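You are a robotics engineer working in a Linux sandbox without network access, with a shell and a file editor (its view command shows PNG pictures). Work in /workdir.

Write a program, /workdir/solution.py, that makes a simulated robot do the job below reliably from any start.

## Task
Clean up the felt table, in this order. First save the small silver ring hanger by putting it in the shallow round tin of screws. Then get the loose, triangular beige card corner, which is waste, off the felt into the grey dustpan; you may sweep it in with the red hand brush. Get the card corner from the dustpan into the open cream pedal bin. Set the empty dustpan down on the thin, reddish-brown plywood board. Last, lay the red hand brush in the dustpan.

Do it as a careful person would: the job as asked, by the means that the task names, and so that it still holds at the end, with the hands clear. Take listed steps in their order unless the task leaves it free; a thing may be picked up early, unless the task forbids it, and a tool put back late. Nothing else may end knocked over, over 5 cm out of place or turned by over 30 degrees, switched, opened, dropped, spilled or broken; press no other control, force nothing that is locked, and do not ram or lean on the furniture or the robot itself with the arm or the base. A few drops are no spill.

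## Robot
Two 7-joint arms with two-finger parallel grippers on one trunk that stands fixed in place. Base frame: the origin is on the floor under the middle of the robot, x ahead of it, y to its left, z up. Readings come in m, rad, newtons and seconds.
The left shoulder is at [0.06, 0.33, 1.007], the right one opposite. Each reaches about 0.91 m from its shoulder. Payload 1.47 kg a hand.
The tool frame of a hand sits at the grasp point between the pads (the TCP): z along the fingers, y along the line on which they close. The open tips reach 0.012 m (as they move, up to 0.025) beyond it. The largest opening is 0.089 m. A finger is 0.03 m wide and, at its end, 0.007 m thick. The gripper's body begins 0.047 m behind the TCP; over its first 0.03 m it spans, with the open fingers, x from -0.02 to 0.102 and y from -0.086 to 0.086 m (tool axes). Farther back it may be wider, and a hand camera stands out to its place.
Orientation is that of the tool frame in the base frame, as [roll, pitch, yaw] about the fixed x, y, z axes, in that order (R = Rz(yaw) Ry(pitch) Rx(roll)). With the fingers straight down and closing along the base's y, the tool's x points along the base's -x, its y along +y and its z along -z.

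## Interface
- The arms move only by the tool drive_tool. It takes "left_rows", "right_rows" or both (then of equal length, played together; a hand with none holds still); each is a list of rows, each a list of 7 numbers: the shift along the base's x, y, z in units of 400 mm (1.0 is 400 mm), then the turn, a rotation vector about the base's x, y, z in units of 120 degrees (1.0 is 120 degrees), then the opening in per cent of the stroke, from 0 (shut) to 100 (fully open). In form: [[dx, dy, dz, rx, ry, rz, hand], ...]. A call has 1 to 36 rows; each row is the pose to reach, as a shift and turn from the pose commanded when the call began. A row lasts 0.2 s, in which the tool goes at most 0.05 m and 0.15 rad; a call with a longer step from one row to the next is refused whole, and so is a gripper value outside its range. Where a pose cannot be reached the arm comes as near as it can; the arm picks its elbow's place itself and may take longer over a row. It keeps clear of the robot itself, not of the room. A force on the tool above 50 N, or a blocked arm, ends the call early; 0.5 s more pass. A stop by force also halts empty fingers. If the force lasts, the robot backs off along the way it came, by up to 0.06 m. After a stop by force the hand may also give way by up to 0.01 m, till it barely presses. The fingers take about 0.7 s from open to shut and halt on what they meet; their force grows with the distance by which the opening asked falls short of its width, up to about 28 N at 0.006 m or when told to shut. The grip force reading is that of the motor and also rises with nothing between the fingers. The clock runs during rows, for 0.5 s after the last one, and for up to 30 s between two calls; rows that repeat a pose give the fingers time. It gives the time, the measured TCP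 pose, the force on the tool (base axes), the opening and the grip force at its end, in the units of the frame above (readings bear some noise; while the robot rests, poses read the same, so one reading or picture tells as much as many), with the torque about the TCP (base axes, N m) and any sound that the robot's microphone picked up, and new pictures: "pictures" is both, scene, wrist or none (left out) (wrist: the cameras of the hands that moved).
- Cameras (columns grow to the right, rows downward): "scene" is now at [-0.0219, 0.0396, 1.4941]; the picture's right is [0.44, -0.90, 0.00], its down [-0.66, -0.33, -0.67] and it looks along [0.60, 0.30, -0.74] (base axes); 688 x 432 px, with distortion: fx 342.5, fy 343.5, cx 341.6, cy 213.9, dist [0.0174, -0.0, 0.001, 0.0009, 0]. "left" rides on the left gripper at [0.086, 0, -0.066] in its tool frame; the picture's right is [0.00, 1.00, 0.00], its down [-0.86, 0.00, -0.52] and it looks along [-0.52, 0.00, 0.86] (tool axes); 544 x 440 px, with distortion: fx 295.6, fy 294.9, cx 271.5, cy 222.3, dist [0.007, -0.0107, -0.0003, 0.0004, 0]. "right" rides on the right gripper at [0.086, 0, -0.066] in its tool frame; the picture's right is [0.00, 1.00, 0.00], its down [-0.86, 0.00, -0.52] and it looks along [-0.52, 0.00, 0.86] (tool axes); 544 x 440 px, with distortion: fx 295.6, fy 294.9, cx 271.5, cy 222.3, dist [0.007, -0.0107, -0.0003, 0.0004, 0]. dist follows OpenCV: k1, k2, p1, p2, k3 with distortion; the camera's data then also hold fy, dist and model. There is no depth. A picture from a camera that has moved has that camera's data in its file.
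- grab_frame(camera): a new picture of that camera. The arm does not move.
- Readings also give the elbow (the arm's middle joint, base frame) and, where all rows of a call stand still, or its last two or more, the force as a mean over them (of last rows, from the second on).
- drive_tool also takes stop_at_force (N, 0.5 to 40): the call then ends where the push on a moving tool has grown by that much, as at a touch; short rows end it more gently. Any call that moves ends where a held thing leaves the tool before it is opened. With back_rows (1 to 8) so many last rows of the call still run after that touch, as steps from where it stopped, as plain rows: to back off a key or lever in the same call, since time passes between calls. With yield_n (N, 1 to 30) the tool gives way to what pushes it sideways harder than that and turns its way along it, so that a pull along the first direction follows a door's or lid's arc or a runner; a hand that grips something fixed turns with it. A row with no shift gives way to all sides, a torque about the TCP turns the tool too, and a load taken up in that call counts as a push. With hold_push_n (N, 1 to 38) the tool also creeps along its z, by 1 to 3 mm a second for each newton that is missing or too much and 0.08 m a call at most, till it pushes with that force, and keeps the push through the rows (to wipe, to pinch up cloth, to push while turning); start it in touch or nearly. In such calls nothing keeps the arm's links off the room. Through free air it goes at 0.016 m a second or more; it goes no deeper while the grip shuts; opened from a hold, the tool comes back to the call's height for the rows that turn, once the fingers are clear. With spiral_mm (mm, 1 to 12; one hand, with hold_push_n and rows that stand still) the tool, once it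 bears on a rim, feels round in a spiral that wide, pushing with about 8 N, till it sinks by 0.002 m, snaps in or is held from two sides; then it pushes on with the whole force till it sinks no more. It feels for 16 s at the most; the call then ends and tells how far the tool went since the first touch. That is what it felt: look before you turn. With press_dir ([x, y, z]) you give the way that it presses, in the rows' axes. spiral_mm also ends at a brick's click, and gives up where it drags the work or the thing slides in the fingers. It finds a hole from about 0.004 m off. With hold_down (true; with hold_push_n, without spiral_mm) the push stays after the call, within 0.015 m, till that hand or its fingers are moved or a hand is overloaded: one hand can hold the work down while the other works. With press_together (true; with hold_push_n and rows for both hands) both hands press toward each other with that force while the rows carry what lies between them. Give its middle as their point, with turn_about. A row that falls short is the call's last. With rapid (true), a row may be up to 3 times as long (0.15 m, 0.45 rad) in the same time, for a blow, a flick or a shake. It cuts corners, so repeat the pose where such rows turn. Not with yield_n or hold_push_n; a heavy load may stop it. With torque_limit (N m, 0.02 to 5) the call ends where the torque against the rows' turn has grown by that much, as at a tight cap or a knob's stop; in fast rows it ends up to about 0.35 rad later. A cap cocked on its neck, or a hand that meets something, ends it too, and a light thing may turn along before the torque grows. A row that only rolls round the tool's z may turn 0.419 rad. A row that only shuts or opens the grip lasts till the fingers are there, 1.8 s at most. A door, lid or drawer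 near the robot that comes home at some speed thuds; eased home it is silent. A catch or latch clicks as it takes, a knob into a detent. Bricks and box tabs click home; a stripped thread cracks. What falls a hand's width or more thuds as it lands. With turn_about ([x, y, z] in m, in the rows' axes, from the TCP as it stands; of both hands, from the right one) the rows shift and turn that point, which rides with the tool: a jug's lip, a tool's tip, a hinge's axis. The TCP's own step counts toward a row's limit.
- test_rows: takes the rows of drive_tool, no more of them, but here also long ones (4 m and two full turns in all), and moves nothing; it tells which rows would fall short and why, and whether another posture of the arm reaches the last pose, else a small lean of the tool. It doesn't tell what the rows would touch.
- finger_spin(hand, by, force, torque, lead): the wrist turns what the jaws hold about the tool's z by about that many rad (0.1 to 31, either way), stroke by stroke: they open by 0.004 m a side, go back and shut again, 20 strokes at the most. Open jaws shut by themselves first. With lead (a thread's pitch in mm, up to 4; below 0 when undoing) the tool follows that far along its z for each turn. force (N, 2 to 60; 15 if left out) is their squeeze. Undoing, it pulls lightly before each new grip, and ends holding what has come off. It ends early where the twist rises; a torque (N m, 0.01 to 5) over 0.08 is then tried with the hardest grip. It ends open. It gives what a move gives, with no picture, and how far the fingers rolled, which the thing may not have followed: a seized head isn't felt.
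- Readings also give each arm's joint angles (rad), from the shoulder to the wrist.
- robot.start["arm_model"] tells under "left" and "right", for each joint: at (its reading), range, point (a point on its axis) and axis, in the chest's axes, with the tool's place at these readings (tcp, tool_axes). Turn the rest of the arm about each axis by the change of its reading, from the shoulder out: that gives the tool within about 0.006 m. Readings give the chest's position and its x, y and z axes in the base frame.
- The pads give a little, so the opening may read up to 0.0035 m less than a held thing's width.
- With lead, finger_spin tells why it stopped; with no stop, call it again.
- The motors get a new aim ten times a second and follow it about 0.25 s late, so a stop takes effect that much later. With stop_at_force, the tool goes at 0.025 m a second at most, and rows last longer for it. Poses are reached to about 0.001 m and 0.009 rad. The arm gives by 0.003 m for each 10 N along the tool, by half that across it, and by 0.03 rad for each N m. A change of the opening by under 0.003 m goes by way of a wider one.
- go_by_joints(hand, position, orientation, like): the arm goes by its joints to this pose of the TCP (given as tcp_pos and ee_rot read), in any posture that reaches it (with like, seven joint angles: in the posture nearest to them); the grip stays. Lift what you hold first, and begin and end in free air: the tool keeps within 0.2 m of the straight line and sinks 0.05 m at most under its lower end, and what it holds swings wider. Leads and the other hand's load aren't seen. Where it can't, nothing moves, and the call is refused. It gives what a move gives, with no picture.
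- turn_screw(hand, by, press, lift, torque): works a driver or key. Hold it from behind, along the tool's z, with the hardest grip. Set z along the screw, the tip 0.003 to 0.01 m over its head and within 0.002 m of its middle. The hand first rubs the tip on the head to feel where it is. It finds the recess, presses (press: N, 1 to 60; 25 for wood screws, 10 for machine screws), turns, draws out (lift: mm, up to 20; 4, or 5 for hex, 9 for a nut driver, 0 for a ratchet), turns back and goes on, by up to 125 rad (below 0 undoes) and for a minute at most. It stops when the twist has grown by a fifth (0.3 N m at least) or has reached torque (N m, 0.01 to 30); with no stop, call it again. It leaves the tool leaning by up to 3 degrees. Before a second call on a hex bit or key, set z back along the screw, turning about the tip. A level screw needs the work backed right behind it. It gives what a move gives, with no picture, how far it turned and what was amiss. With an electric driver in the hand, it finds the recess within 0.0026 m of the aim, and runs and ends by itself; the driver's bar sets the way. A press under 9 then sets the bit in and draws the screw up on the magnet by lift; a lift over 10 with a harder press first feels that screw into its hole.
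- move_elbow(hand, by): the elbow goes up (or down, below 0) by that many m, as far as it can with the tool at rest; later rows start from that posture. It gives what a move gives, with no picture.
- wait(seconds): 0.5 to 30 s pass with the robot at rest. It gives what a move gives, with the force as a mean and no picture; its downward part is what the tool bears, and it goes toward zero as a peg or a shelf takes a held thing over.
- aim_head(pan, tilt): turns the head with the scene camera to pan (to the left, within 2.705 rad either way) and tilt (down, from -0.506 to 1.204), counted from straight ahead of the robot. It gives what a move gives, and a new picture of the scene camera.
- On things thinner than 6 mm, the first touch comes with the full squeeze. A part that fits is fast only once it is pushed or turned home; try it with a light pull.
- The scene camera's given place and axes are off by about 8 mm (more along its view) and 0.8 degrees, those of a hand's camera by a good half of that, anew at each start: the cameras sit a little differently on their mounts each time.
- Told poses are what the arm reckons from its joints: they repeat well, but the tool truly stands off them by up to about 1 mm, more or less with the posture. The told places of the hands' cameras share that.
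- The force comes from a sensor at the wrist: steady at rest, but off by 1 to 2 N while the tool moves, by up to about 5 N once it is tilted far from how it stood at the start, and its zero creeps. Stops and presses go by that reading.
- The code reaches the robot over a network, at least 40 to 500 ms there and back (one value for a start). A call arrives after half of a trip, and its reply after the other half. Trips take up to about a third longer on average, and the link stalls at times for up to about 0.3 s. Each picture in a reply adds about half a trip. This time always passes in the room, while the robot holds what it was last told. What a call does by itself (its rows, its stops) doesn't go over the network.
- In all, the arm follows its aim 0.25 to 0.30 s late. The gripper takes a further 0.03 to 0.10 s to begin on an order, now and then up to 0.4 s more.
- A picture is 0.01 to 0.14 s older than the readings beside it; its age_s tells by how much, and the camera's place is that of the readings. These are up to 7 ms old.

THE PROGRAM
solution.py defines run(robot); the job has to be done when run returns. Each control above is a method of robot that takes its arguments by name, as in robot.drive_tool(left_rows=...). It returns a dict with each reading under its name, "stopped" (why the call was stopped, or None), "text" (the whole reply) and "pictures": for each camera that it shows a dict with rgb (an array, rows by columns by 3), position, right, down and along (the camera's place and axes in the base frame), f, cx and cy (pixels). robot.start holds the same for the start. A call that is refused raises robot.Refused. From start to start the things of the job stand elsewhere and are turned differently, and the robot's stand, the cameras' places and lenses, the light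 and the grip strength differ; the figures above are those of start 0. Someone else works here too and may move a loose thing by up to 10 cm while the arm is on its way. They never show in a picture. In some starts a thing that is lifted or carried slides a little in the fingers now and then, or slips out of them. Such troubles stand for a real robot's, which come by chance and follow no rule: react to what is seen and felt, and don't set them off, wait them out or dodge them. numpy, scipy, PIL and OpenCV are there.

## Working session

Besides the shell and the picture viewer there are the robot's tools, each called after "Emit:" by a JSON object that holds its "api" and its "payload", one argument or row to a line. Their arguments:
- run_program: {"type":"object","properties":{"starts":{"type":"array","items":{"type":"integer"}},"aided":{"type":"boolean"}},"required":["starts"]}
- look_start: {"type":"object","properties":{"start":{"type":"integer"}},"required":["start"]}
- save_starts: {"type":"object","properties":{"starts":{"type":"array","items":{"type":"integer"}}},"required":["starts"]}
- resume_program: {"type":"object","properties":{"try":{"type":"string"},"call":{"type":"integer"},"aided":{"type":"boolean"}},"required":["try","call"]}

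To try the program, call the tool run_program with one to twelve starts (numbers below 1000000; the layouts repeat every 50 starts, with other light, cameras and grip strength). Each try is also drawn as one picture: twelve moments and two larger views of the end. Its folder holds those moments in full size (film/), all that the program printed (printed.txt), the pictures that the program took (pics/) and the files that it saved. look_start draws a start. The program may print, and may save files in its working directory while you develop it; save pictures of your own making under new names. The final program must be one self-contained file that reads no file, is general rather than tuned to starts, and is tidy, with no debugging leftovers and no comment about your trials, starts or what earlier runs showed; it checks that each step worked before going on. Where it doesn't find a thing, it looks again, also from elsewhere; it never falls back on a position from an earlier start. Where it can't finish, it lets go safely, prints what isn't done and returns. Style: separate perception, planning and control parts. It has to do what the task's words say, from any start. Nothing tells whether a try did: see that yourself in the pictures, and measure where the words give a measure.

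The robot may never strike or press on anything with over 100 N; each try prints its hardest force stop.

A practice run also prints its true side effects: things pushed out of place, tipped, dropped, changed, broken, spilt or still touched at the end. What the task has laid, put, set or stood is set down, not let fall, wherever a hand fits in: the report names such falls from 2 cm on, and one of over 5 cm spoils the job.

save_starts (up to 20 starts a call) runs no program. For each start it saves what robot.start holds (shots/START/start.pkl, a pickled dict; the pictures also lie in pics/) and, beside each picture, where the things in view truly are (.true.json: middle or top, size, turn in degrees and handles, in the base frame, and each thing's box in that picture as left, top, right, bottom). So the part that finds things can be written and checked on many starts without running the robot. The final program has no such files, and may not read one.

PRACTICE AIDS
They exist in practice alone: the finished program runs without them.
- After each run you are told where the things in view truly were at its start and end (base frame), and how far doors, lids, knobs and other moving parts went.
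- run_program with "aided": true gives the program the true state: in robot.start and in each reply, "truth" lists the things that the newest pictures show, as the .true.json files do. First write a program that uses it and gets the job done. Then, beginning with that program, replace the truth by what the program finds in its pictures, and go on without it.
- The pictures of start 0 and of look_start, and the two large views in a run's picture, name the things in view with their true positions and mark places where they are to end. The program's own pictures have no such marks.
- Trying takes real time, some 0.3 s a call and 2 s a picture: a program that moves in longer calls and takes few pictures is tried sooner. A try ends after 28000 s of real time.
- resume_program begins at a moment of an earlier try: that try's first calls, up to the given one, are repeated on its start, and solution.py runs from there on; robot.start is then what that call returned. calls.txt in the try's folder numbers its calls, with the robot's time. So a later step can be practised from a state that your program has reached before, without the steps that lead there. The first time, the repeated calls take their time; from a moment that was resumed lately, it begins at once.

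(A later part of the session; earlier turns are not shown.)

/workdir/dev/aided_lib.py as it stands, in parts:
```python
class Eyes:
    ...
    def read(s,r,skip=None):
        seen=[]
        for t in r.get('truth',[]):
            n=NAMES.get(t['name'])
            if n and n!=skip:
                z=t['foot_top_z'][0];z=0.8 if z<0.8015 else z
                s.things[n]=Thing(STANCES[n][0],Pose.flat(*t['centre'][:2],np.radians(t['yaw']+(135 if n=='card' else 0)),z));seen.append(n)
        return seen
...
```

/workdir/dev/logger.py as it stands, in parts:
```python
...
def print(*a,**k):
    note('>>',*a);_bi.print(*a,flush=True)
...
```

```bash
cd /workdir; cat dev/src/00_head.py dev/src/10_arm.py dev/src/20_things.py
```

```text
"""Clean up the felt table.

The hanger goes into the screw tin, the card corner into the dustpan and from there into the
pedal bin, the dustpan onto the plywood board, and the brush into the dustpan.

Parts: geometry, models of the robot and the things, perception, planning, control, the job.
All lengths are in metres and all angles in radians, in the robot's base frame.
"""
from collections import namedtuple
from contextlib import suppress
from functools import cached_property, lru_cache, partial
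from itertools import islice, product

import cv2
import numpy as np
from scipy.optimize import least_squares
from scipy.spatial.transform import Rotation

TABLE = 0.80
UP = np.array([0.0, 0.0, 1.0])
HANDS = ("left", "right")


class Trouble(Exception):
    """A step that cannot be done as planned."""


# ======================================================================================
# Geometry
# ======================================================================================

def turn(angle, i, j):
    """Rotation matrices that turn axis i toward axis j."""
    angle = np.asarray(angle, float)
    out = np.zeros(angle.shape + (3, 3))
    out[..., i, i] = out[..., j, j] = np.cos(angle)
    out[..., j, i] = np.sin(angle)
    out[..., i, j] = -out[..., j, i]
    out[..., 3 - i - j, 3 - i - j] = 1.0
    return out


def rot_x(angle):
    return turn(angle, 1, 2)


def rot_y(angle):
    return turn(angle, 2, 0)


def rot_z(angle):
    return turn(angle, 0, 1)


def wrap(angle):
    return (angle + np.pi) % (2 * np.pi) - np.pi


def norm(v):
    return np.linalg.norm(v, axis=-1)


def unit(v):
    v = np.asarray(v, float)
    return v / norm(v)[..., None]


def heading(angle):
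    return np.array([np.cos(angle), np.sin(angle), 0.0])


def bearing(v):
    return np.arctan2(v[1], v[0])


class Pose(namedtuple("Pose", "p R")):
    """A place and an orientation; a @ b chains two of them."""

    @staticmethod
    def flat(x, y, yaw, z=TABLE):
        return Pose(np.array([x, y, z], float), rot_z(yaw))

    def __matmul__(self, other):
        return Pose(self.p + self.R @ other.p, self.R @ other.R)

    def inverse(self):
        return Pose(-self.p @ self.R, self.R.T)

    def place(self, points):
        return np.asarray(points, float) @ self.R.T + self.p

    def local(self, points):
        return (np.asarray(points, float) - self.p) @ self.R

    def shifted(self, by):
        return Pose(self.p + by, self.R)

    def raised(self, by):
        return self.shifted(by * UP)

    def turn_to(self, other):
        return Rotation.from_matrix(other.R @ self.R.T).as_rotvec()

    def toward(self, other, share):
        spin = Rotation.from_rotvec(self.turn_to(other) * share).as_matrix()
        return Pose(self.p + (other.p - self.p) * share, spin @ self.R)

    @property
    def yaw(self):
        return bearing(self.R[:, 0])


def line_of_poses(start, end, step, turn_step):
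    """Evenly spaced poses after start, up to and including end."""
    count = int(max(norm(end.p - start.p) / step, norm(start.turn_to(end)) / turn_step)) + 1
    return [start.toward(end, k / count) for k in range(1, count + 1)]


def box(x0, x1, y0, y1, z0, z1):
    return np.array([(x, y, z) for x in (x0, x1) for y in (y0, y1) for z in (z0, z1)])


def turns(count):
    return np.linspace(0, 2 * np.pi, count, endpoint=False)


def ring(radius, z, count=28):
    a = turns(count)
    return np.stack([radius * np.cos(a), radius * np.sin(a), np.full(count, z)], 1)


def box_distance(points, low, high):
    """Signed distance of points from an axis-aligned box."""
    d = np.maximum(low - points, points - high)
    return norm(np.maximum(d, 0)) + np.minimum(d.max(-1), 0)


# ======================================================================================
# Model of the robot
# ======================================================================================

SHOULDER = {"left": np.array([0.06, 0.33, 1.007]), "right": np.array([0.06, -0.33, 1.007])}
JOINT_SIGN = {"left": np.array([-1.0, 1, -1, 1, -1, 1, -1]), "right": np.ones(7)}
JOINT_LOW = np.array([-3.054, -2.024, -3.054, -0.052, -3.054, -1.658, -3.054])
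JOINT_HIGH = np.array([3.054, 2.059, 3.054, 3.159, 3.054, 3.106, 3.054])
UPPER_ARM = np.array([0.0525, 0.0, 0.293])
FOREARM = np.array([-0.0775, 0.0, 0.3425])
WRIST_TO_TCP = np.array([-0.076, 0.0, 0.2468])
TOOL_FLIP = np.diag([-1.0, -1.0, 1.0])
FINGERS_DOWN = np.diag([-1.0, 1.0, -1.0])
FULL_OPENING = 0.089
HAND_CAMERA = Pose(np.array([0.086, 0.0, -0.066]),
                   np.array([[0.0, -0.856, -0.517], [1.0, 0.0, 0.0], [0.0, -0.517, 0.856]]))
HEAD = np.array([-0.10, 0.0, 1.55])

# Balls (x, y, z, radius) that enclose each link of the left arm; the right arm is its mirror.
LINK_BALLS = [np.array(balls) for balls in (
    [(0, 0, -.2, .066), (0, 0, -.13, .064), (0, 0, -.06, .066), (0, 0, 0, .064)],
    [(0, -.083, 0, .058), (0, -.088, .055, .052), (0, -.083, .11, .056), (0, -.04, .11, .053),
     (0, 0, .11, .054), (0, 0, .16, .052)],
    [(-.0525, 0, -.09, .051), (-.048, 0, -.045, .053), (-.025, -.01, -.01, .06),
     (0, -.02, 0, .053), (0, .025, 0, .05)],
    [(0, .073, 0, .051), (-.038, .076, .048, .047), (-.0775, .068, .095, .051),
     (-.0775, .03, .1, .05), (-.0775, 0, .1, .048), (-.0775, 0, .145, .048)],
    [(0, 0, -.16, .047), (0, .012, -.12, .044), (0, .045, -.085, .04), (0, .056, -.045, .039),
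     (0, .053, 0, .047)],
    [(0, .01, 0, .046), (0, -.02, 0, .045), (-.04, -.005, .005, .049), (-.08, 0, 0, .048),
     (-.076, 0, .045, .045), (-.076, 0, .085, .043)],
)]
PALM_BALLS = np.array([
    (0, 0, -.155, .043), (0, .012, -.122, .044), (0, -.012, -.122, .044), (0, .022, -.092, .037),
    (0, -.022, -.092, .037), (0, .028, -.068, .029), (0, -.028, -.068, .029), (0, 0, -.068, .029),
    (-.038, 0, -.1, .028), (.094, 0, -.076, .026), (.07, 0, -.098, .015), (.05, 0, -.112, .015)])


def tip_reach(opening):
    """How far the fingertips stand beyond the TCP."""
    return np.interp(opening, [0, .022, .044, .067, .089], [.025, .0255, .0238, .0195, .0123])


def hand_balls(opening):
    """Balls that enclose the gripper and its camera, in the tool frame."""
    tip, half = tip_reach(opening), opening / 2
    finger = [(x, half + .004, tip - back, .007)
              for x in (-.009, 0, .009) for back in (.007, .019, .031)]
    finger += [(0, half + .011, tip - .042, .016), (0, .044 + .3 * opening, tip - .076, .017),
               (0, .028 + .4 * opening, tip - .06, .016)]
    finger = np.array(finger)
    return np.vstack([PALM_BALLS, finger, finger * [1, -1, 1, 1]])


def link_frames(hand, joints):
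    """Origins and axes of the six links and of the tool, for any batch of joint angles."""
    q = np.asarray(joints) * JOINT_SIGN[hand]
    axes = [rot_z(q[..., 0])]
    for k in range(1, 7):
        axes.append(axes[-1] @ (rot_y if k % 2 else rot_z)(q[..., k]))
    axes[6] = axes[6] @ TOOL_FLIP
    shoulder = np.broadcast_to(SHOULDER[hand], q.shape[:-1] + (3,))
    elbow = shoulder + axes[2] @ UPPER_ARM
    wrist = elbow + axes[3] @ FOREARM
    tcp = wrist + axes[5] @ WRIST_TO_TCP
    return list(zip((shoulder, shoulder, elbow, elbow, wrist, wrist, tcp), axes))


def tool_pose(hand, joints):
    return Pose(*link_frames(hand, joints)[6])


def arm_balls(hand, joints, tool_balls):
    """Centres and radii of the balls round an arm, and the link that each belongs to."""
    mirror = [1, 1 if hand == "left" else -1, 1, 1]
    groups = [balls * mirror for balls in LINK_BALLS] + [tool_balls]
    centres = [origin[..., None, :] + balls[:, :3] @ np.swapaxes(axes, -1, -2)
               for (origin, axes), balls in zip(link_frames(hand, joints), groups)]
    link = np.repeat(np.arange(7), [len(balls) for balls in groups])
    return np.concatenate(centres, -2), np.vstack(groups)[:, 3], link


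def elbow_height(hand, joints):
    """How far the elbow stands over the line from shoulder to wrist, or over the TCP if that is more."""
    shoulder, elbow, wrist, tcp = (origin for origin, _ in link_frames(hand, joints)[::2])
    along = unit(wrist - shoulder)
    upward = unit(UP - along[..., 2:] * along + 1e-9)
    return np.maximum(((elbow - shoulder) * upward).sum(-1), (elbow - tcp)[..., 2])


def joint_room(joints):
    """The least distance of any joint from its stops."""
    return np.minimum(joints - JOINT_LOW, JOINT_HIGH - joints).min(-1)


def postures(hand, pose, count=72):
    """Joint angles that reach a tool pose, in closed form for a spread of last-joint angles."""
    q7 = np.linspace(-2.85, 2.85, count)
    axes6 = pose.R @ TOOL_FLIP @ rot_z(-q7)
    reach = pose.p - axes6 @ WRIST_TO_TCP - SHOULDER[hand]
    upper, fore = norm(UPPER_ARM), norm(FOREARM)
    cosine = (norm(reach) ** 2 - upper ** 2 - fore ** 2) / (2 * upper * fore)
    straight = np.arctan2(UPPER_ARM[0], UPPER_ARM[2]) - np.arctan2(FOREARM[0], FOREARM[2])
    q4 = straight + np.arccos(np.clip(cosine, -1, 1))
    in4 = rot_y(-q4) @ UPPER_ARM + FOREARM
    in6 = np.einsum("nji,nj->ni", axes6, reach)
    ratio = in4[:, 2] / np.hypot(in6[:, 0], in6[:, 2])
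    ok = (abs(cosine) < 1) & (abs(ratio) < 1)
    q7, q4, axes6, in4, in6, ratio = (a[ok] for a in (q7, q4, axes6, in4, in6, ratio))
    found = []
    for wrist_side in (1, -1):
        q6 = wrap(wrist_side * np.arccos(ratio) - np.arctan2(in6[:, 0], in6[:, 2]))
        in5 = np.einsum("nij,nj->ni", rot_y(q6), in6)
        q5 = wrap(np.arctan2(in4[:, 1], in4[:, 0]) - np.arctan2(in5[:, 1], in5[:, 0]))
        axes3 = axes6 @ rot_y(-q6) @ rot_z(-q5) @ rot_y(-q4)
        for side in (1, -1):
            q1 = np.arctan2(side * axes3[:, 1, 2], side * axes3[:, 0, 2])
            q2 = side * np.arccos(np.clip(axes3[:, 2, 2], -1, 1))
            q3 = np.arctan2(side * axes3[:, 2, 1], -side * axes3[:, 2, 0])
            found.append(np.stack([q1, q2, q3, q4, q5, q6, q7], 1))
    found = np.concatenate(found) * JOINT_SIGN[hand]
    return found[joint_room(found) > 0.2]


def follow(hand, joints, poses):
    """The joint angles along a line of poses when the joints move as little as they can.

    Takes a batch of start postures. Returns the angles at each pose and the worst miss.
    """
    q = np.array(joints, float)
    track, miss = [], np.zeros(len(q))
    for pose in poses:
        for sweep in range(4):
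            frames = link_frames(hand, q)
            tcp, axes = frames[6]
            spin = 0.5 * np.cross(axes, pose.R, axis=-2).sum(-1)
            error = np.concatenate([pose.p - tcp, 0.3 * spin], -1)
            if sweep == 3 or norm(error).max() < 3e-4:
                break
            axis = np.stack([R[..., 1 if k % 2 else 2] for k, (_, R) in enumerate(frames)], 1)
            axis = axis * JOINT_SIGN[hand][:, None]
            lever = tcp[:, None] - np.stack([origin for origin, _ in frames], 1)
            jac = np.concatenate([np.cross(axis, lever), 0.3 * axis], -1)
            gram = np.swapaxes(jac, 1, 2) @ jac + 3e-5 * np.eye(6)
            q = q + np.clip((jac @ np.linalg.solve(gram, error[..., None]))[..., 0], -0.4, 0.4)
        track.append(q)
        miss = np.maximum(miss, norm(error))
    return np.stack(track, 1), miss


# ======================================================================================
# Models of the things
# ======================================================================================

Part = namedtuple("Part", "points colour")
Grip = namedtuple("Grip", "point width cost rolls sag", defaults=[(0,), 0.0])
Thing = namedtuple("Thing", "shape pose")
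Wall = namedtuple("Wall", "normal offset")
Load = namedtuple("Load", "shape pose sag")


class Shape:
    """A thing as it rests on a level surface: its convex parts and the places to take it by.

    At a grip the jaws shut along the thing's y, or rolled about its x by one of the grip's rolls.
    The fingers may lean along its x by any of the leans. Rolls and leans are given in degrees.
    A grip's sag is the angle by which the thing's far end may swing down under its own weight.
    The fingertips stay above the floor, a height in the thing's frame. A thing that is too large
    to be known by its outline in a close picture has lines: chains of points along its plainest edges.
    """

    def __init__(self, name, parts, grips=(), leans=(0,), floor=0.001, lines=(), upright=Pose.flat(0, 0, 0, 0)):
        self.name, self.parts, self.grips, self.leans, self.floor = name, parts, grips, leans, floor
        self.upright = upright
        self.edges = np.array([pair for line in lines for pair in zip(line, line[1:])])
        self.lows = np.array([part.points.min(0) for part in parts])
        self.highs = np.array([part.points.max(0) for part in parts])
        self.corners = np.vstack([part.points for part in parts])
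        self.middle = (self.lows.min(0) + self.highs.max(0)) / 2
        self.radius = norm(self.corners - self.middle).max()

    def distance(self, points):
        return box_distance(points[..., None, :], self.lows, self.highs).min(-1)

    @cached_property
    def skin(self):
        """Points spread over the thing, the outermost ones first."""
        cloud = np.vstack([np.linspace(part.points[:, None], part.points[None], 7).reshape(-1, 3)
                           for part in self.parts])
        gap = norm(cloud - self.middle)
        chosen = []
        while gap.max() > min(0.03, 0.6 * self.radius) or not chosen:
            chosen.append(cloud[gap.argmax()])
            to_new = norm(cloud - chosen[-1])
            gap = np.minimum(gap, to_new) if len(chosen) > 1 else to_new
        return np.array(chosen)

    def tipped(self, by, grips):
        """The same thing resting on another side."""
        floor = (self.corners @ by.T)[:, 2].min()
        moved = Pose(-floor * UP, by)
        parts = [Part(moved.place(part.points), part.colour) for part in self.parts]
        grips = [grip._replace(point=moved.place(grip.point)) for grip in grips]
        return Shape(self.name, parts, grips, self.leans, upright=moved)


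def bar(start, end, width):
    """A bar along x; each of its ends is (x, lowest z, highest z)."""
    return np.array([(x, y, z) for x, *heights in (start, end)
                     for y in (-width / 2, width / 2) for z in heights])


def drum(bottom, top):
    """A round body; its bottom and its top are each (radius, z)."""
    return np.vstack([ring(*bottom), ring(*top)])


def wire(a, b):
    return np.vstack([box(-.001, .001, -.001, .001, -.001, .001) + end for end in (a, b)])


HANGER = Shape("hanger", [
    Part(np.vstack([box(-.011, .005, -.0058, .0058, 0, .002), ring(.0064, .001, 8) - (.011, 0, 0)]), "mirror"),
    *(Part(wire(a, b) * (1, side, 1), "mirror") for side in (-1, 1) for a, b in (
        ((.004, .0052, .002), (.011, .0063, .009)), ((.011, .0063, .009), (.0145, 0, .0125)))),
], [Grip((.006, y, .002), .015, 25 * abs(y)) for y in (0, .004, -.004)], leans=(0, 12, 25), floor=0.0005)

TIN_RADIUS = 0.041
TIN = Shape("tin", [Part(drum((TIN_RADIUS, 0), (TIN_RADIUS, .014)), "steel")])


def wedge(bottom, top):
    return np.array([(x, y, z) for x, y in ((-.038, 0), (.038, 0), (0, .038)) for z in (bottom, top)])


CARD = Shape("card", [Part(wedge(0, .026), "card or shade"), Part(wedge(.026, .027), "card")],
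             [Grip((0, .019, .012), .038, 0)], leans=(0, 15, -15, 30))
FALLEN_CARDS = [Shape("card", [Part(wedge(0, .027), "card")], leans=CARD.leans).tipped(by, [Grip(point, .027, 0)])
                for by, point in ((rot_x(np.pi / 2), (0, .012, .0135)),
                                  (rot_x(np.pi / 2) @ rot_z(-0.75 * np.pi), (0, .016, .0135)))]

PAN_FLOOR = 0.003
PAN_BODY = np.array([(-.046, -.1225), (.1715, .1225)])
PAN = Shape("dustpan", [
    Part(box(-.044, .128, -.1225, .1225, 0, PAN_FLOOR), "grey"),
    Part(box(.128, .1715, -.1225, .1225, 0, .002), "dark"),
    Part(box(-.046, -.034, -.1225, .1225, 0, .05), "grey"),
    *(Part(bar(start, end, .004) + (0, side * .1205, 0), "grey") for side in (-1, 1) for start, end in (
        ((-.044, 0, .05), (.005, 0, .05)), ((.005, 0, .05), (.06, 0, .034)),
        ((.06, 0, .034), (.16, 0, .006)))),
    Part(bar((-.044, .033, .051), (-.1715, .047, .064), .024), "grey"),
], [Grip((.03, side * .1205, .026), .004, 0) for side in (-1, 1)],
    leans=(0, 15, -15, 30, -30, 45, -45), floor=PAN_FLOOR + 0.003, lines=[
    *(np.array([(-.044, 0, .05), (.005, 0, .05), (.06, 0, .034), (.11, 0, .02), (.16, 0, .006)]) + (0, y, 0)
      for y in (-.121, .121)),
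    *(np.linspace((x, -.12, z), (x, .12, z), 5) for x, z in ((-.045, .05), (.128, .003), (.1715, .001))),
    *(np.linspace((-.05, y, .047), (-.16, y, .06), 3) for y in (-.012, .012))])

HANDLE_GRIPS = [Grip((x, 0, z), .023, cost, (0, 15, -15, 30, -30, 62, -62, 72, -72), 0.7) for x, z, cost in (
    (-.048, .061, .3), (-.08, .063, .9), (-.118, .066, 1.8))]


def head_grips(z, width, rolls=(0,)):
    places = ((.035, 0), (.075, .2), (.003, .25), (.105, .6), (.125, 1.0))
    return [Grip((x, 0, z), width, cost, rolls) for x, cost in places]


BRUSH = Shape("brush", [
    Part(box(-.017, .138, -.017, .017, .046, .063), "red"),
    Part(bar((.005, .049, .069), (-.135, .057, .076), .022), "red"),
    Part(box(-.012, .14, -.018, .018, 0, .046), "bristle"),
], head_grips(.056, .035, (0, 12, -12, 22, -22, 30, -30)) + HANDLE_GRIPS, leans=(0, 15, -15, 30, -30, 45, 58, 70))
FALLEN_BRUSHES = [
    *(BRUSH.tipped(rot_x(side * np.pi / 2), head_grips(.0315, .06) + HANDLE_GRIPS) for side in (1, -1)),
    BRUSH.tipped(rot_x(np.pi) @ rot_y(-0.05), head_grips(.035, .03) + HANDLE_GRIPS)]

BOARD_HALF = np.array([.195, .145])
BOARD_TOP = 0.004
BOARD = Shape("board", [Part(box(-.195, .195, -.145, .145, 0, BOARD_TOP), "wood")])

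BIN_RADIUS, BIN_HEIGHT, LID_MIDDLE = 0.125, 0.345, np.array([0, .143, .474])


class BinShape(Shape):
    """The open bin: its y axis points to the upright lid."""

    def distance(self, points):
        """The distance from its wall, lid and fittings, with room for a misjudged lid."""
        share = np.clip(points[..., 2] / BIN_HEIGHT, 0, 1)
        wall = np.hypot(norm(points[..., :2]) - (.112 + .006 * share), points[..., 2] - share * BIN_HEIGHT)
        from_lid = points - LID_MIDDLE
        lid = np.hypot(np.maximum(norm(from_lid[..., ::2]) - BIN_RADIUS, 0), from_lid[..., 1])
        fittings = box_distance(points[..., None, :], self.lows[3:], self.highs[3:]) - (.022, .018, .005)
        return np.minimum.reduce([wall - .011, lid - .022, fittings.min(-1)])


BIN = BinShape("bin", [
    Part(drum((.119, .022), (.12, .34)), "cream"),
    Part(drum((BIN_RADIUS, .34), (BIN_RADIUS, BIN_HEIGHT)), "dark"),
    Part(drum((.123, -.008), (.123, .008)) @ rot_x(np.radians(86)).T + LID_MIDDLE, "cream"),
    Part(box(-.028, .028, .121, .138, .328, .35), "dark"),
    Part(box(-.024, .024, .148, .16, .598, .616), "dark"),
    Part(box(-.04, .04, -.18, -.11, .01, .046), "dark"),
], lines=[np.resize(ring(.121, BIN_HEIGHT), (29, 3))])

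FRAME_LEAN = 0.13

STANCES = {"hanger": [HANGER], "tin": [TIN], "card": [CARD, *FALLEN_CARDS], "dustpan": [PAN],
           "brush": [BRUSH, *FALLEN_BRUSHES], "board": [BOARD], "bin": [BIN]}
```

```bash
cd /workdir; sed -n 1,60p dev/verdict.py | cut -c1-160; for r in runs/045_*; do timeout 60 python3 dev/verdict.py $(basename $r) 2>&1 | cut -c1-200 | head -3; done
```

```text
"verdict.py RUN: last true places, each relative to its target (from the aided log)"
import sys,glob,pickle,numpy as np
N={'picture hanger':'hanger','screw tin':'tin','card corner':'card','dustpan':'dustpan','pedal bin':'bin','plywood backing board':'board','hand brush':'brush'}
for run in sys.argv[1:]:
  for d in sorted(glob.glob('/workdir/runs/%s*'%run)):
    T={};F={};fmax=0
    with open(d+'/replies.pkl','rb') as f:
        for _ in range(5000):
            try: c,a,r=pickle.load(f)
            except EOFError: break
            for t in (r or {}).get('truth') or []:
                if t['name'] in N: T[N[t['name']]]=t;F.setdefault(N[t['name']],t)
    def rel(a,b):
        if a not in T: return '?'
        v=np.array(T[a]['centre'])-T[b]['centre'];y=np.radians(T[b]['yaw']);c,s=np.cos(y),np.sin(y)
        return '%s(%.0f %.0f z%.0f y%.0f t%.0f)'%(a[:4],1000*(c*v[0]+s*v[1]),1000*(c*v[1]-s*v[0]),1000*(T[a]['centre'][2]-.8),(T[a]['yaw']-T[b]['yaw']+180)%360-
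    mv=['%s moved %.0f'%(n,1000*x) for n in('tin','bin','board') for x in [np.linalg.norm(np.array(T[n]['centre'])-F[n]['centre'])] if x>.002]
    print(d[14:],rel('hanger','tin'),rel('card','bin'),rel('dustpan','board'),rel('brush','dustpan'),*mv)
045_start251 hang(1 4 z13 y29 t15) card(-8 -43 z37 y-179 t0) dust(2 -5 z36 y-179 t0) brus(18 13 z46 y-45 t1)
045_start252 hang(2 -3 z13 y-150 t50) card(-5 -18 z37 y-25 t0) dust(5 6 z36 y1 t0) brus(19 -12 z47 y52 t79)
045_start253 hang(-3 -2 z13 y156 t28) card(11 -50 z37 y-101 t0) dust(-1 0 z36 y-180 t0) brus(16 19 z46 y-45 t0)
045_start255 hang(-2 4 z13 y114 t50) card(-28 8 z38 y67 t0) dust(1 -6 z36 y-179 t0) brus(18 14 z46 y-45 t1)
045_start256 hang(8 2 z13 y-38 t50) card(10 23 z37 y34 t0) dust(8 -3 z36 y-180 t0) brus(19 -20 z46 y45 t1)
045_start257 hang(-0 -1 z13 y105 t50) card(-35 -39 z37 y-167 t0) dust(1 -1 z36 y1 t0) brus(26 16 z46 y-45 t0)
045_start260 hang(-3 7 z13 y70 t50) card(-6 -16 z37 y61 t0) dust(2 -3 z36 y-179 t0) brus(79 -34 z47 y119 t1)
045_start276 hang(7 -2 z13 y-54 t50) card(-13 1 z37 y67 t0) dust(2 -4 z36 y-180 t0) brus(12 -18 z46 y44 t1)
045_start309 hang(0 -3 z13 y-155 t19) card(13 17 z37 y19 t0) dust(3 -5 z36 y0 t0) brus(40 -45 z47 y103 t1)
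045_start315 hang(2 7 z13 y75 t50) card(-49 -50 z37 y-168 t0) dust(15 -15 z36 y-180 t0) brus(22 -20 z46 y44 t0)
045_start325 hang(8 4 z13 y22 t50) card(39 -16 z37 y-78 t0) dust(3 -0 z36 y179 t0) brus(19 -18 z46 y45 t1)
045_start359 hang(1 -2 z11 y-155 t2) card(3 -0 z37 y15 t0) dust(2 2 z36 y-1 t0) brus(38 -46 z47 y103 t1)
```

```bash
cd /workdir; cat dev/src/*.py > /tmp/final.py; python3 -m pyflakes /tmp/final.py 2>&1 | head; awk 'length>120{c++} END{print c" lines >120"}' /tmp/final.py; awk 'length>120{print FILENAME":"FNR": "length}' dev/src/*.py | head -40; python3 - <<'E'
import ast,re,collections
s=open('/tmp/final.py').read()
t=ast.parse(s)
names=collections.Counter(re.findall(r'[A-Za-z_]\w*',s))
for n in ast.walk(t):
    if isinstance(n,(ast.FunctionDef,ast.ClassDef)) and names[n.name]<2: print('unused',n.name)
    if isinstance(n,ast.Name) and isinstance(n.ctx,ast.Store) and names[n.id]<2: print('unused var',n.id,n.lineno)
    if isinstance(n,ast.arg) and names[n.arg]<2: print('unused arg',n.arg,n.lineno)
    if isinstance(n,ast.Attribute) and isinstance(n.ctx,ast.Store) and names[n.attr]<2: print('unused attr',n.attr,n.lineno)
    if isinstance(n,ast.alias) and names[(n.asname or n.name).split('.')[0]]<2: print('unused import',n.name)
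for f in ast.walk(t):
    if isinstance(f,ast.FunctionDef):
        loads={x.id for x in ast.walk(f) if isinstance(x,ast.Name) and isinstance(x.ctx,ast.Load)}
        for x in ast.walk(f):
            if isinstance(x,ast.Name) and isinstance(x.ctx,ast.Store) and x.id not in loads and x.id!='_': print('local unused',f.name,x.id,x.lineno)
        for a in f.args.args:
            if a.arg not in loads and a.arg not in('self','_'): print('arg unused',f.name,a.arg)
E
grep -n "print" /tmp/final.py
```

```text
python3.13: No module named pyflakes
2 lines >120
dev/src/35_fit.py:42: 130
dev/src/35_fit.py:316: 121
unused __matmul__
local unused plan_scores score 955
local unused plan_scores score 964
local unused plan_scores score 961
2410:        print(f"Trying again: {mishap}.")
2440:                print(f"Not done: {step.words}.")
2447:        print("The table is cleaned up.")
2449:        print(f"Stopping: {trouble}.")
```

```bash
cd /workdir; cat dev/src/30_view.py
```

```text
# ======================================================================================
# Perception: cameras
# ======================================================================================

class Grid:
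    """A raster laid over a level plane; rows run along x and columns along y."""

    def __init__(self, low, high, cell):
        self.low, self.cell = np.array(low[:2], float), cell
        self.shape = tuple(np.ceil((np.array(high[:2]) - self.low) / cell).astype(int))

    def points(self, z):
        x, y = (self.low[k] + self.cell * np.arange(self.shape[k]) for k in (0, 1))
        return np.stack(np.broadcast_arrays(x[:, None], y[None, :], z), -1)

    def point(self, row, col, z):
        return np.stack(np.broadcast_arrays(self.low[0] + self.cell * np.asarray(row),
                                            self.low[1] + self.cell * np.asarray(col), z), -1)

    def index(self, points):
        """Rows and columns of points, held within the raster."""
        at = np.round((np.asarray(points)[..., :2] - self.low) / self.cell).astype(int)
        return np.clip(at[..., 0], 0, self.shape[0] - 1), np.clip(at[..., 1], 0, self.shape[1] - 1)


def blur(image, sigma):
    return cv2.GaussianBlur(np.asarray(image, np.float32), (0, 0), sigma)


def grow(mask, by):
    """Dilate a mask by so many pixels, or erode it if that is below zero."""
    disc = cv2.getStructuringElement(cv2.MORPH_ELLIPSE, (2 * abs(by) + 1,) * 2)
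    return (cv2.dilate if by > 0 else cv2.erode)(mask.astype(np.uint8), disc) > 0


ANY = (-9, -8, 8, 9)
# For each colour, the bounds (none, full, full, none) on brightness, red, yellow and red less yellow.
COLOURS = {
    "felt": ((-9, -8, .25, .5), (-.16, -.1, .06, .12), (-.3, -.2, .07, .14), ANY),
    "dark": ((-9, -8, .3, .6), (-.2, -.12, .1, .18), (-.3, -.2, .15, .25), ANY),
    "grey": ((-.05, .25, 8, 9), (-.13, -.07, .04, .09), (-.2, -.12, .03, .08), ANY),
    "steel": ((.05, .35, 8, 9), (-.17, -.12, .04, .09), (-.12, -.06, .11, .17), ANY),
    "cream": ((.45, .8, 8, 9), (-.12, -.07, .06, .1), (-.05, 0, .15, .21), ANY),
    "wood": ((-.4, -.1, 8, 9), (.05, .13, .48, .6), (-.1, -.03, .42, .5), (-.03, .02, .22, .32)),
    "sheen": ((1.0, 1.3, 8, 9), (-.04, 0, .2, .3), (-.2, -.12, .05, .12), (-.03, 0, .22, .32)),
    "card": ((-.5, -.1, 1.3, 1.5), (.05, .1, .2, .26), (.1, .16, .36, .45), (-.26, -.19, -.05, -.01)),
    "pale": ((-.5, -.1, 1.35, 1.6), (-.02, .04, .2, .26), (.1, .16, .36, .45), (-.28, -.21, -.05, -.01)),
    "red": (ANY, (.35, .6, 8, 9), ANY, (.25, .42, 8, 9)),
    "bristle": ((-.5, .1, 8, 9), (-.03, .01, .15, .3), (.07, .13, .36, .45), (-9, -8, -.09, -.04)),
    "gold": (ANY, (.03, .1, .5, .6), (.4, .5, 8, 9), (-9, -8, -.15, -.08)),
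}
# How a colour may also look in some light, and how much that counts.
OTHER_LOOKS = {"wood": ("sheen", 1.0), "card": ("pale", 0.74)}


def edge_field(image, faint):
    """The direction of the edges in an image as two rasters; edges fainter than a level count less."""
    gx, gy = (cv2.Sobel(blur(image, 0.8), cv2.CV_32F, k, 1 - k) / 8 for k in (0, 1))
    strength = gx * gx + gy * gy + faint ** 2
    return (gx * gx - gy * gy) / strength, 2 * gx * gy / strength


def paint(image, outline, value):
    if outline is not None:
        cv2.fillConvexPoly(image, cv2.convexHull(np.round(outline * 8).astype(np.int32)), value, shift=3)


class View:
    """One picture without its lens distortion, the camera's place, and what the robot leaves in sight."""

    NEAR = 0.03

    def __init__(self, camera, picture, cameras, robot_balls, things=(), carried=()):
        self.camera, self.cameras = camera, cameras
        axes = np.stack([picture[k] for k in ("right", "down", "along")], 1)
        self.told = Pose(np.array(picture["position"]), Rotation.from_matrix(axes).as_matrix())
        self.focal = np.array([picture["f"], picture.get("fy", picture["f"])])
        self.centre = np.array([picture["cx"], picture["cy"]])
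        self.size = picture["rgb"].shape[:2]
        lens = np.vstack([np.column_stack([np.diag(self.focal), self.centre]), UP])
        dist = np.array(picture.get("dist", np.zeros(5)), float)
        self.rgb, framed = (cv2.undistort(np.ascontiguousarray(image), lens, dist)
                            for image in (picture["rgb"], np.ones(self.size, np.float32)))
        self.free = grow(framed > 0.99, -1) & ~self.cover(*robot_balls) & ~self.shadow(carried, 0, 0.008)
        self.close = self.told.p[2] < TABLE + 0.33 or any(
            shape is BIN and norm((pose.p - self.told.p)[:2]) < 0.28 for shape, pose in things)
        self.colour = self.against_felt(self.free & ~self.shadow(things, 0))
        self.likenesses = {}

    @property
    def pose(self):
        return self.told @ self.cameras.offset[self.camera]

    def pixels(self, local):
        """Pixels of points given in the camera's frame; those behind it lie far outside."""
        return np.clip(local[..., :2] / np.maximum(local[..., 2:], 1e-4), -50, 50) * self.focal + self.centre

    def project(self, points):
        return self.pixels(self.pose.local(points))

    def outline(self, local):
        """The pixels that span a convex body given in the camera's frame; None if it lies behind."""
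        ahead = local[:, 2] > self.NEAR
        if ahead.all():
            return self.pixels(local)
        if not ahead.any():
            return None
        front, back = local[ahead][:, None], local[~ahead][None]
        cuts = front + (back - front) * (front[..., 2:] - self.NEAR) / (front[..., 2:] - back[..., 2:])
        return self.pixels(np.vstack([local[ahead], cuts.reshape(-1, 3)]))

    def on_plane(self, pixels, z):
        flat = (np.asarray(pixels, float) - self.centre) / self.focal
        return meet_plane(self.pose, np.column_stack([flat, np.ones(len(flat))]), z)

    def cover(self, centres, radii):
        """The mask of the pixels that balls cover."""
        mask = np.zeros(self.size, np.uint8)
        for centre, radius in zip(self.pose.local(centres), radii):
            if norm(centre) > 1.2 * radius:
                side = unit(np.cross(centre, [0.01, 1.0, 0.0]))
                axes = np.stack([side, np.cross(unit(centre), side), unit(centre)])
                wide = radius / np.sqrt(1 - (radius / norm(centre)) ** 2)
                paint(mask, self.outline(centre + ring(wide, 0, 12) @ axes), 1)
        return mask > 0

    def shadow(self, things, above, margin=0.005):
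        """The mask of the pixels taken up by those parts of some things that reach above a height."""
        mask = np.zeros(self.size, np.uint8)
        for shape, pose in things:
            for part in shape.parts:
                points = pose.place(part.points)
                if points[:, 2].max() > above:
                    swollen = part.points + margin * np.sign(part.points - part.points.mean(0))
                    paint(mask, self.outline(self.pose.local(pose.place(swollen))), 1)
        return mask > 0

    def sample(self, image, points):
        """The values of an image at a raster of points, and zero where these are out of sight."""
        uv = self.project(points).astype(np.float32)
        return cv2.remap(np.asarray(image, np.float32), uv[..., 0], uv[..., 1], cv2.INTER_LINEAR)

    def against_felt(self, bare):
        """Logarithms of brightness, red over green and green over blue, all taken from the felt's."""
        r, g, b = np.moveaxis(np.log(blur(self.rgb, 0.6) + 5), 2, 0)
        colour = np.stack([(r + 2 * g + b) / 4, blur(r - g, 0.7), blur(g - b, 0.7)])
        rows, cols = (a.ravel() for a in np.mgrid[0:self.size[0]:6, 0:self.size[1]:6])
        spots = self.on_plane(np.stack([cols, rows], 1), TABLE)
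        near = bare[rows, cols] & (spots[:, 0] > 0.15) & (norm(spots[:, :2]) < 1.2)
        values = colour[:, rows, cols].T
        usual, leeway = self.cameras.felt.get(self.camera, np.array([np.log(52), 0.03, 0.03])), 0.07
        if self.camera not in self.cameras.felt:
            leeway = 0.22
        values = values[near & (abs(values[:, 1:] - usual[1:]).max(1) < leeway) & (abs(values[:, 0] - usual[0]) < 0.8)]
        if len(values) >= 80:
            darkest = values[values[:, 0] <= np.percentile(values[:, 0], 40)]
            off = abs(values - np.median(darkest, 0)) / (0.5, 0.06, 0.06)
            usual = np.median(values[off.max(1) <= max(1, off.max(1).min())], 0)
            self.cameras.felt.setdefault(self.camera, usual)
        return colour - usual.astype(np.float32)[:, None, None]

    def likeness(self, colour):
        """How much each pixel looks like a named colour, from 0 to 1."""
        if colour not in self.likenesses:
            like = self.standing_out() if colour == "mirror" else self.within(colour)
            if colour in OTHER_LOOKS:
                look, weight = OTHER_LOOKS[colour]
                like = np.maximum(like, weight * self.within(look))
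            self.likenesses[colour] = like
        return self.likenesses[colour]

    def within(self, colour):
        light, red, yellow = self.colour
        ramps = [np.minimum((value - a) / (b - a), (d - value) / (d - c))
                 for value, (a, b, c, d) in zip((light, red, yellow, red - yellow), COLOURS[colour])]
        glare = 0.8 * (colour in ("cream", "steel", "grey", "sheen")) * (self.rgb.min(2) > 235)
        return np.clip(np.minimum.reduce(ramps), glare, 1).astype(np.float32)

    def standing_out(self):
        """How much each pixel differs from what lies round it; a shadow on the felt does not count."""
        size = 2 * int(0.03 * self.focal[0] / max(self.pose.p[2] - TABLE, 0.12)) + 1
        light, red = self.colour[:2]
        usual_light, usual_red = (
            (cv2.medianBlur(np.clip(128 + gain * value, 0, 255).astype(np.uint8), size) - np.float32(127.5)) / gain
            for value, gain in ((light, 50), (red, 100)))
        contrast = np.maximum(light - usual_light, (usual_light - light) * (usual_light > 0.4))
        contrast = np.maximum(contrast, 1.5 * (usual_red - red))
        return np.clip((contrast - 0.1) / 0.25, 0, 1) * np.clip((0.2 - red) / 0.08, 0, 1)

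    @cached_property
    def edges(self):
        return edge_field(self.colour[0], 0.015)

    @cached_property
    def felt(self):
        """The mask of what looks like felt, with its speckles."""
        return cv2.medianBlur(self.likeness("felt"), 5) > 0.2


def meet_plane(camera, rays, z):
    world = rays @ camera.R.T
    return camera.p + world * ((z - camera.p[2]) / np.minimum(world[:, 2], -1e-3))[:, None]


class Cameras:
    """Finds how each camera truly sits, by making all pictures agree on the felt's speckles."""

    CAMERAS = ("scene", "left", "right")
    SPREAD = np.array([[.006, .006, .010, .010, .010, .010]] + [[.003, .003, .005, .005, .005, .005]] * 2)
    GRID = Grid((0.0, -1.2), (1.3, 1.2), 0.002)
    PATCH, SEARCH = 22, 26

    def __init__(self):
        self.errors = np.zeros((3, 6))
        self.offset = self.offsets(self.errors)
        self.felt, self.maps, self.ties, self.tied = {}, [], [], []

    def offsets(self, errors):
        return {camera: Pose(e[:3], Rotation.from_rotvec(e[3:]).as_matrix())
                for camera, e in zip(self.CAMERAS, errors)}

    def speckles(self, view):
        """The fine pattern of the felt, seen from above, and where it is in plain sight."""
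        points = self.GRID.points(TABLE)
        light = view.sample(view.colour[0], points)
        pattern = np.clip(blur(light, 0.9) - blur(light, 3.5), -0.12, 0.12)
        near = norm(points - view.pose.p) < 1.35
        plain = (view.sample(grow(view.free & ~grow(grow(~view.felt, -3), 4), -2), points) > 0.99) & near
        return pattern * plain, plain

    def add(self, view):
        """Tie a picture to the earlier ones and solve for the mounts again, unless its kind is well tied."""
        kind = (view.camera, view.pose.p[2] < TABLE + 0.3)
        if self.tied.count(kind) >= (4 if view.camera == "scene" else 2):
            return
        pattern, plain = self.speckles(view)
        entry, ties = (view, view.pose, pattern, plain), len(self.ties)
        shared = [np.count_nonzero(plain & other[3]) for other in self.maps]
        for k in np.argsort(shared)[::-1][:4]:
            self.tie(entry, self.maps[k])
        if len(self.ties) > ties or len(self.maps) < 5:
            self.maps.append(entry)
            self.tied.append(kind)
        if len(self.ties) > ties:
            solved = least_squares(self.misfit, (self.errors / self.SPREAD).ravel(), max_nfev=15)
            self.errors = solved.x.reshape(3, 6) * self.SPREAD
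            self.offset = self.offsets(self.errors)

    def tie(self, first, second):
        half, reach = self.PATCH, self.PATCH + self.SEARCH
        share = cv2.blur((first[3] & second[3]).astype(np.float32), (2 * half + 1,) * 2)
        rows, cols = np.nonzero(share[reach:-reach:half, reach:-reach:half] > 0.8)
        pairs = []
        for k in np.unique(np.linspace(0, len(rows) - 1, min(len(rows), 70)).astype(int)):
            row, col = reach + rows[k] * half, reach + cols[k] * half
            patch = first[2][row - half:row + half + 1, col - half:col + half + 1]
            field = second[2][row - reach:row + reach + 1, col - reach:col + reach + 1]
            score = cv2.matchTemplate(field, patch, cv2.TM_CCORR_NORMED)
            r, c = np.unravel_index(score.argmax(), score.shape)
            if 0 < r < len(score) - 1 and 0 < c < len(score) - 1 and score[r, c] > 5 * score.std():
                dr, dc = (0.5 * (a - b) / (a + b - 2 * score[r, c]) for a, b in (
                    (score[r - 1, c], score[r + 1, c]), (score[r, c - 1], score[r, c + 1])))
                pairs.append((row, col, row + r + dr - self.SEARCH, col + c + dc - self.SEARCH))
        if len(pairs) >= 4:
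            pairs = np.array(pairs)
            self.ties.append([(view, pose.local(self.GRID.point(*pairs[:, k:k + 2].T, TABLE)))
                              for k, (view, pose, _, _) in ((0, first), (2, second))])

    def misfit(self, scaled):
        offset = self.offsets(scaled.reshape(3, 6) * self.SPREAD)
        parts = [scaled]
        for tie in self.ties:
            a, b = (meet_plane(view.told @ offset[view.camera], rays, TABLE) for view, rays in tie)
            gap = (a - b)[:, :2].ravel() / 0.003
            parts.append(gap / (1 + gap ** 2) ** 0.3 * min(1.0, np.sqrt(15 / len(a))))
        return np.concatenate(parts)
```

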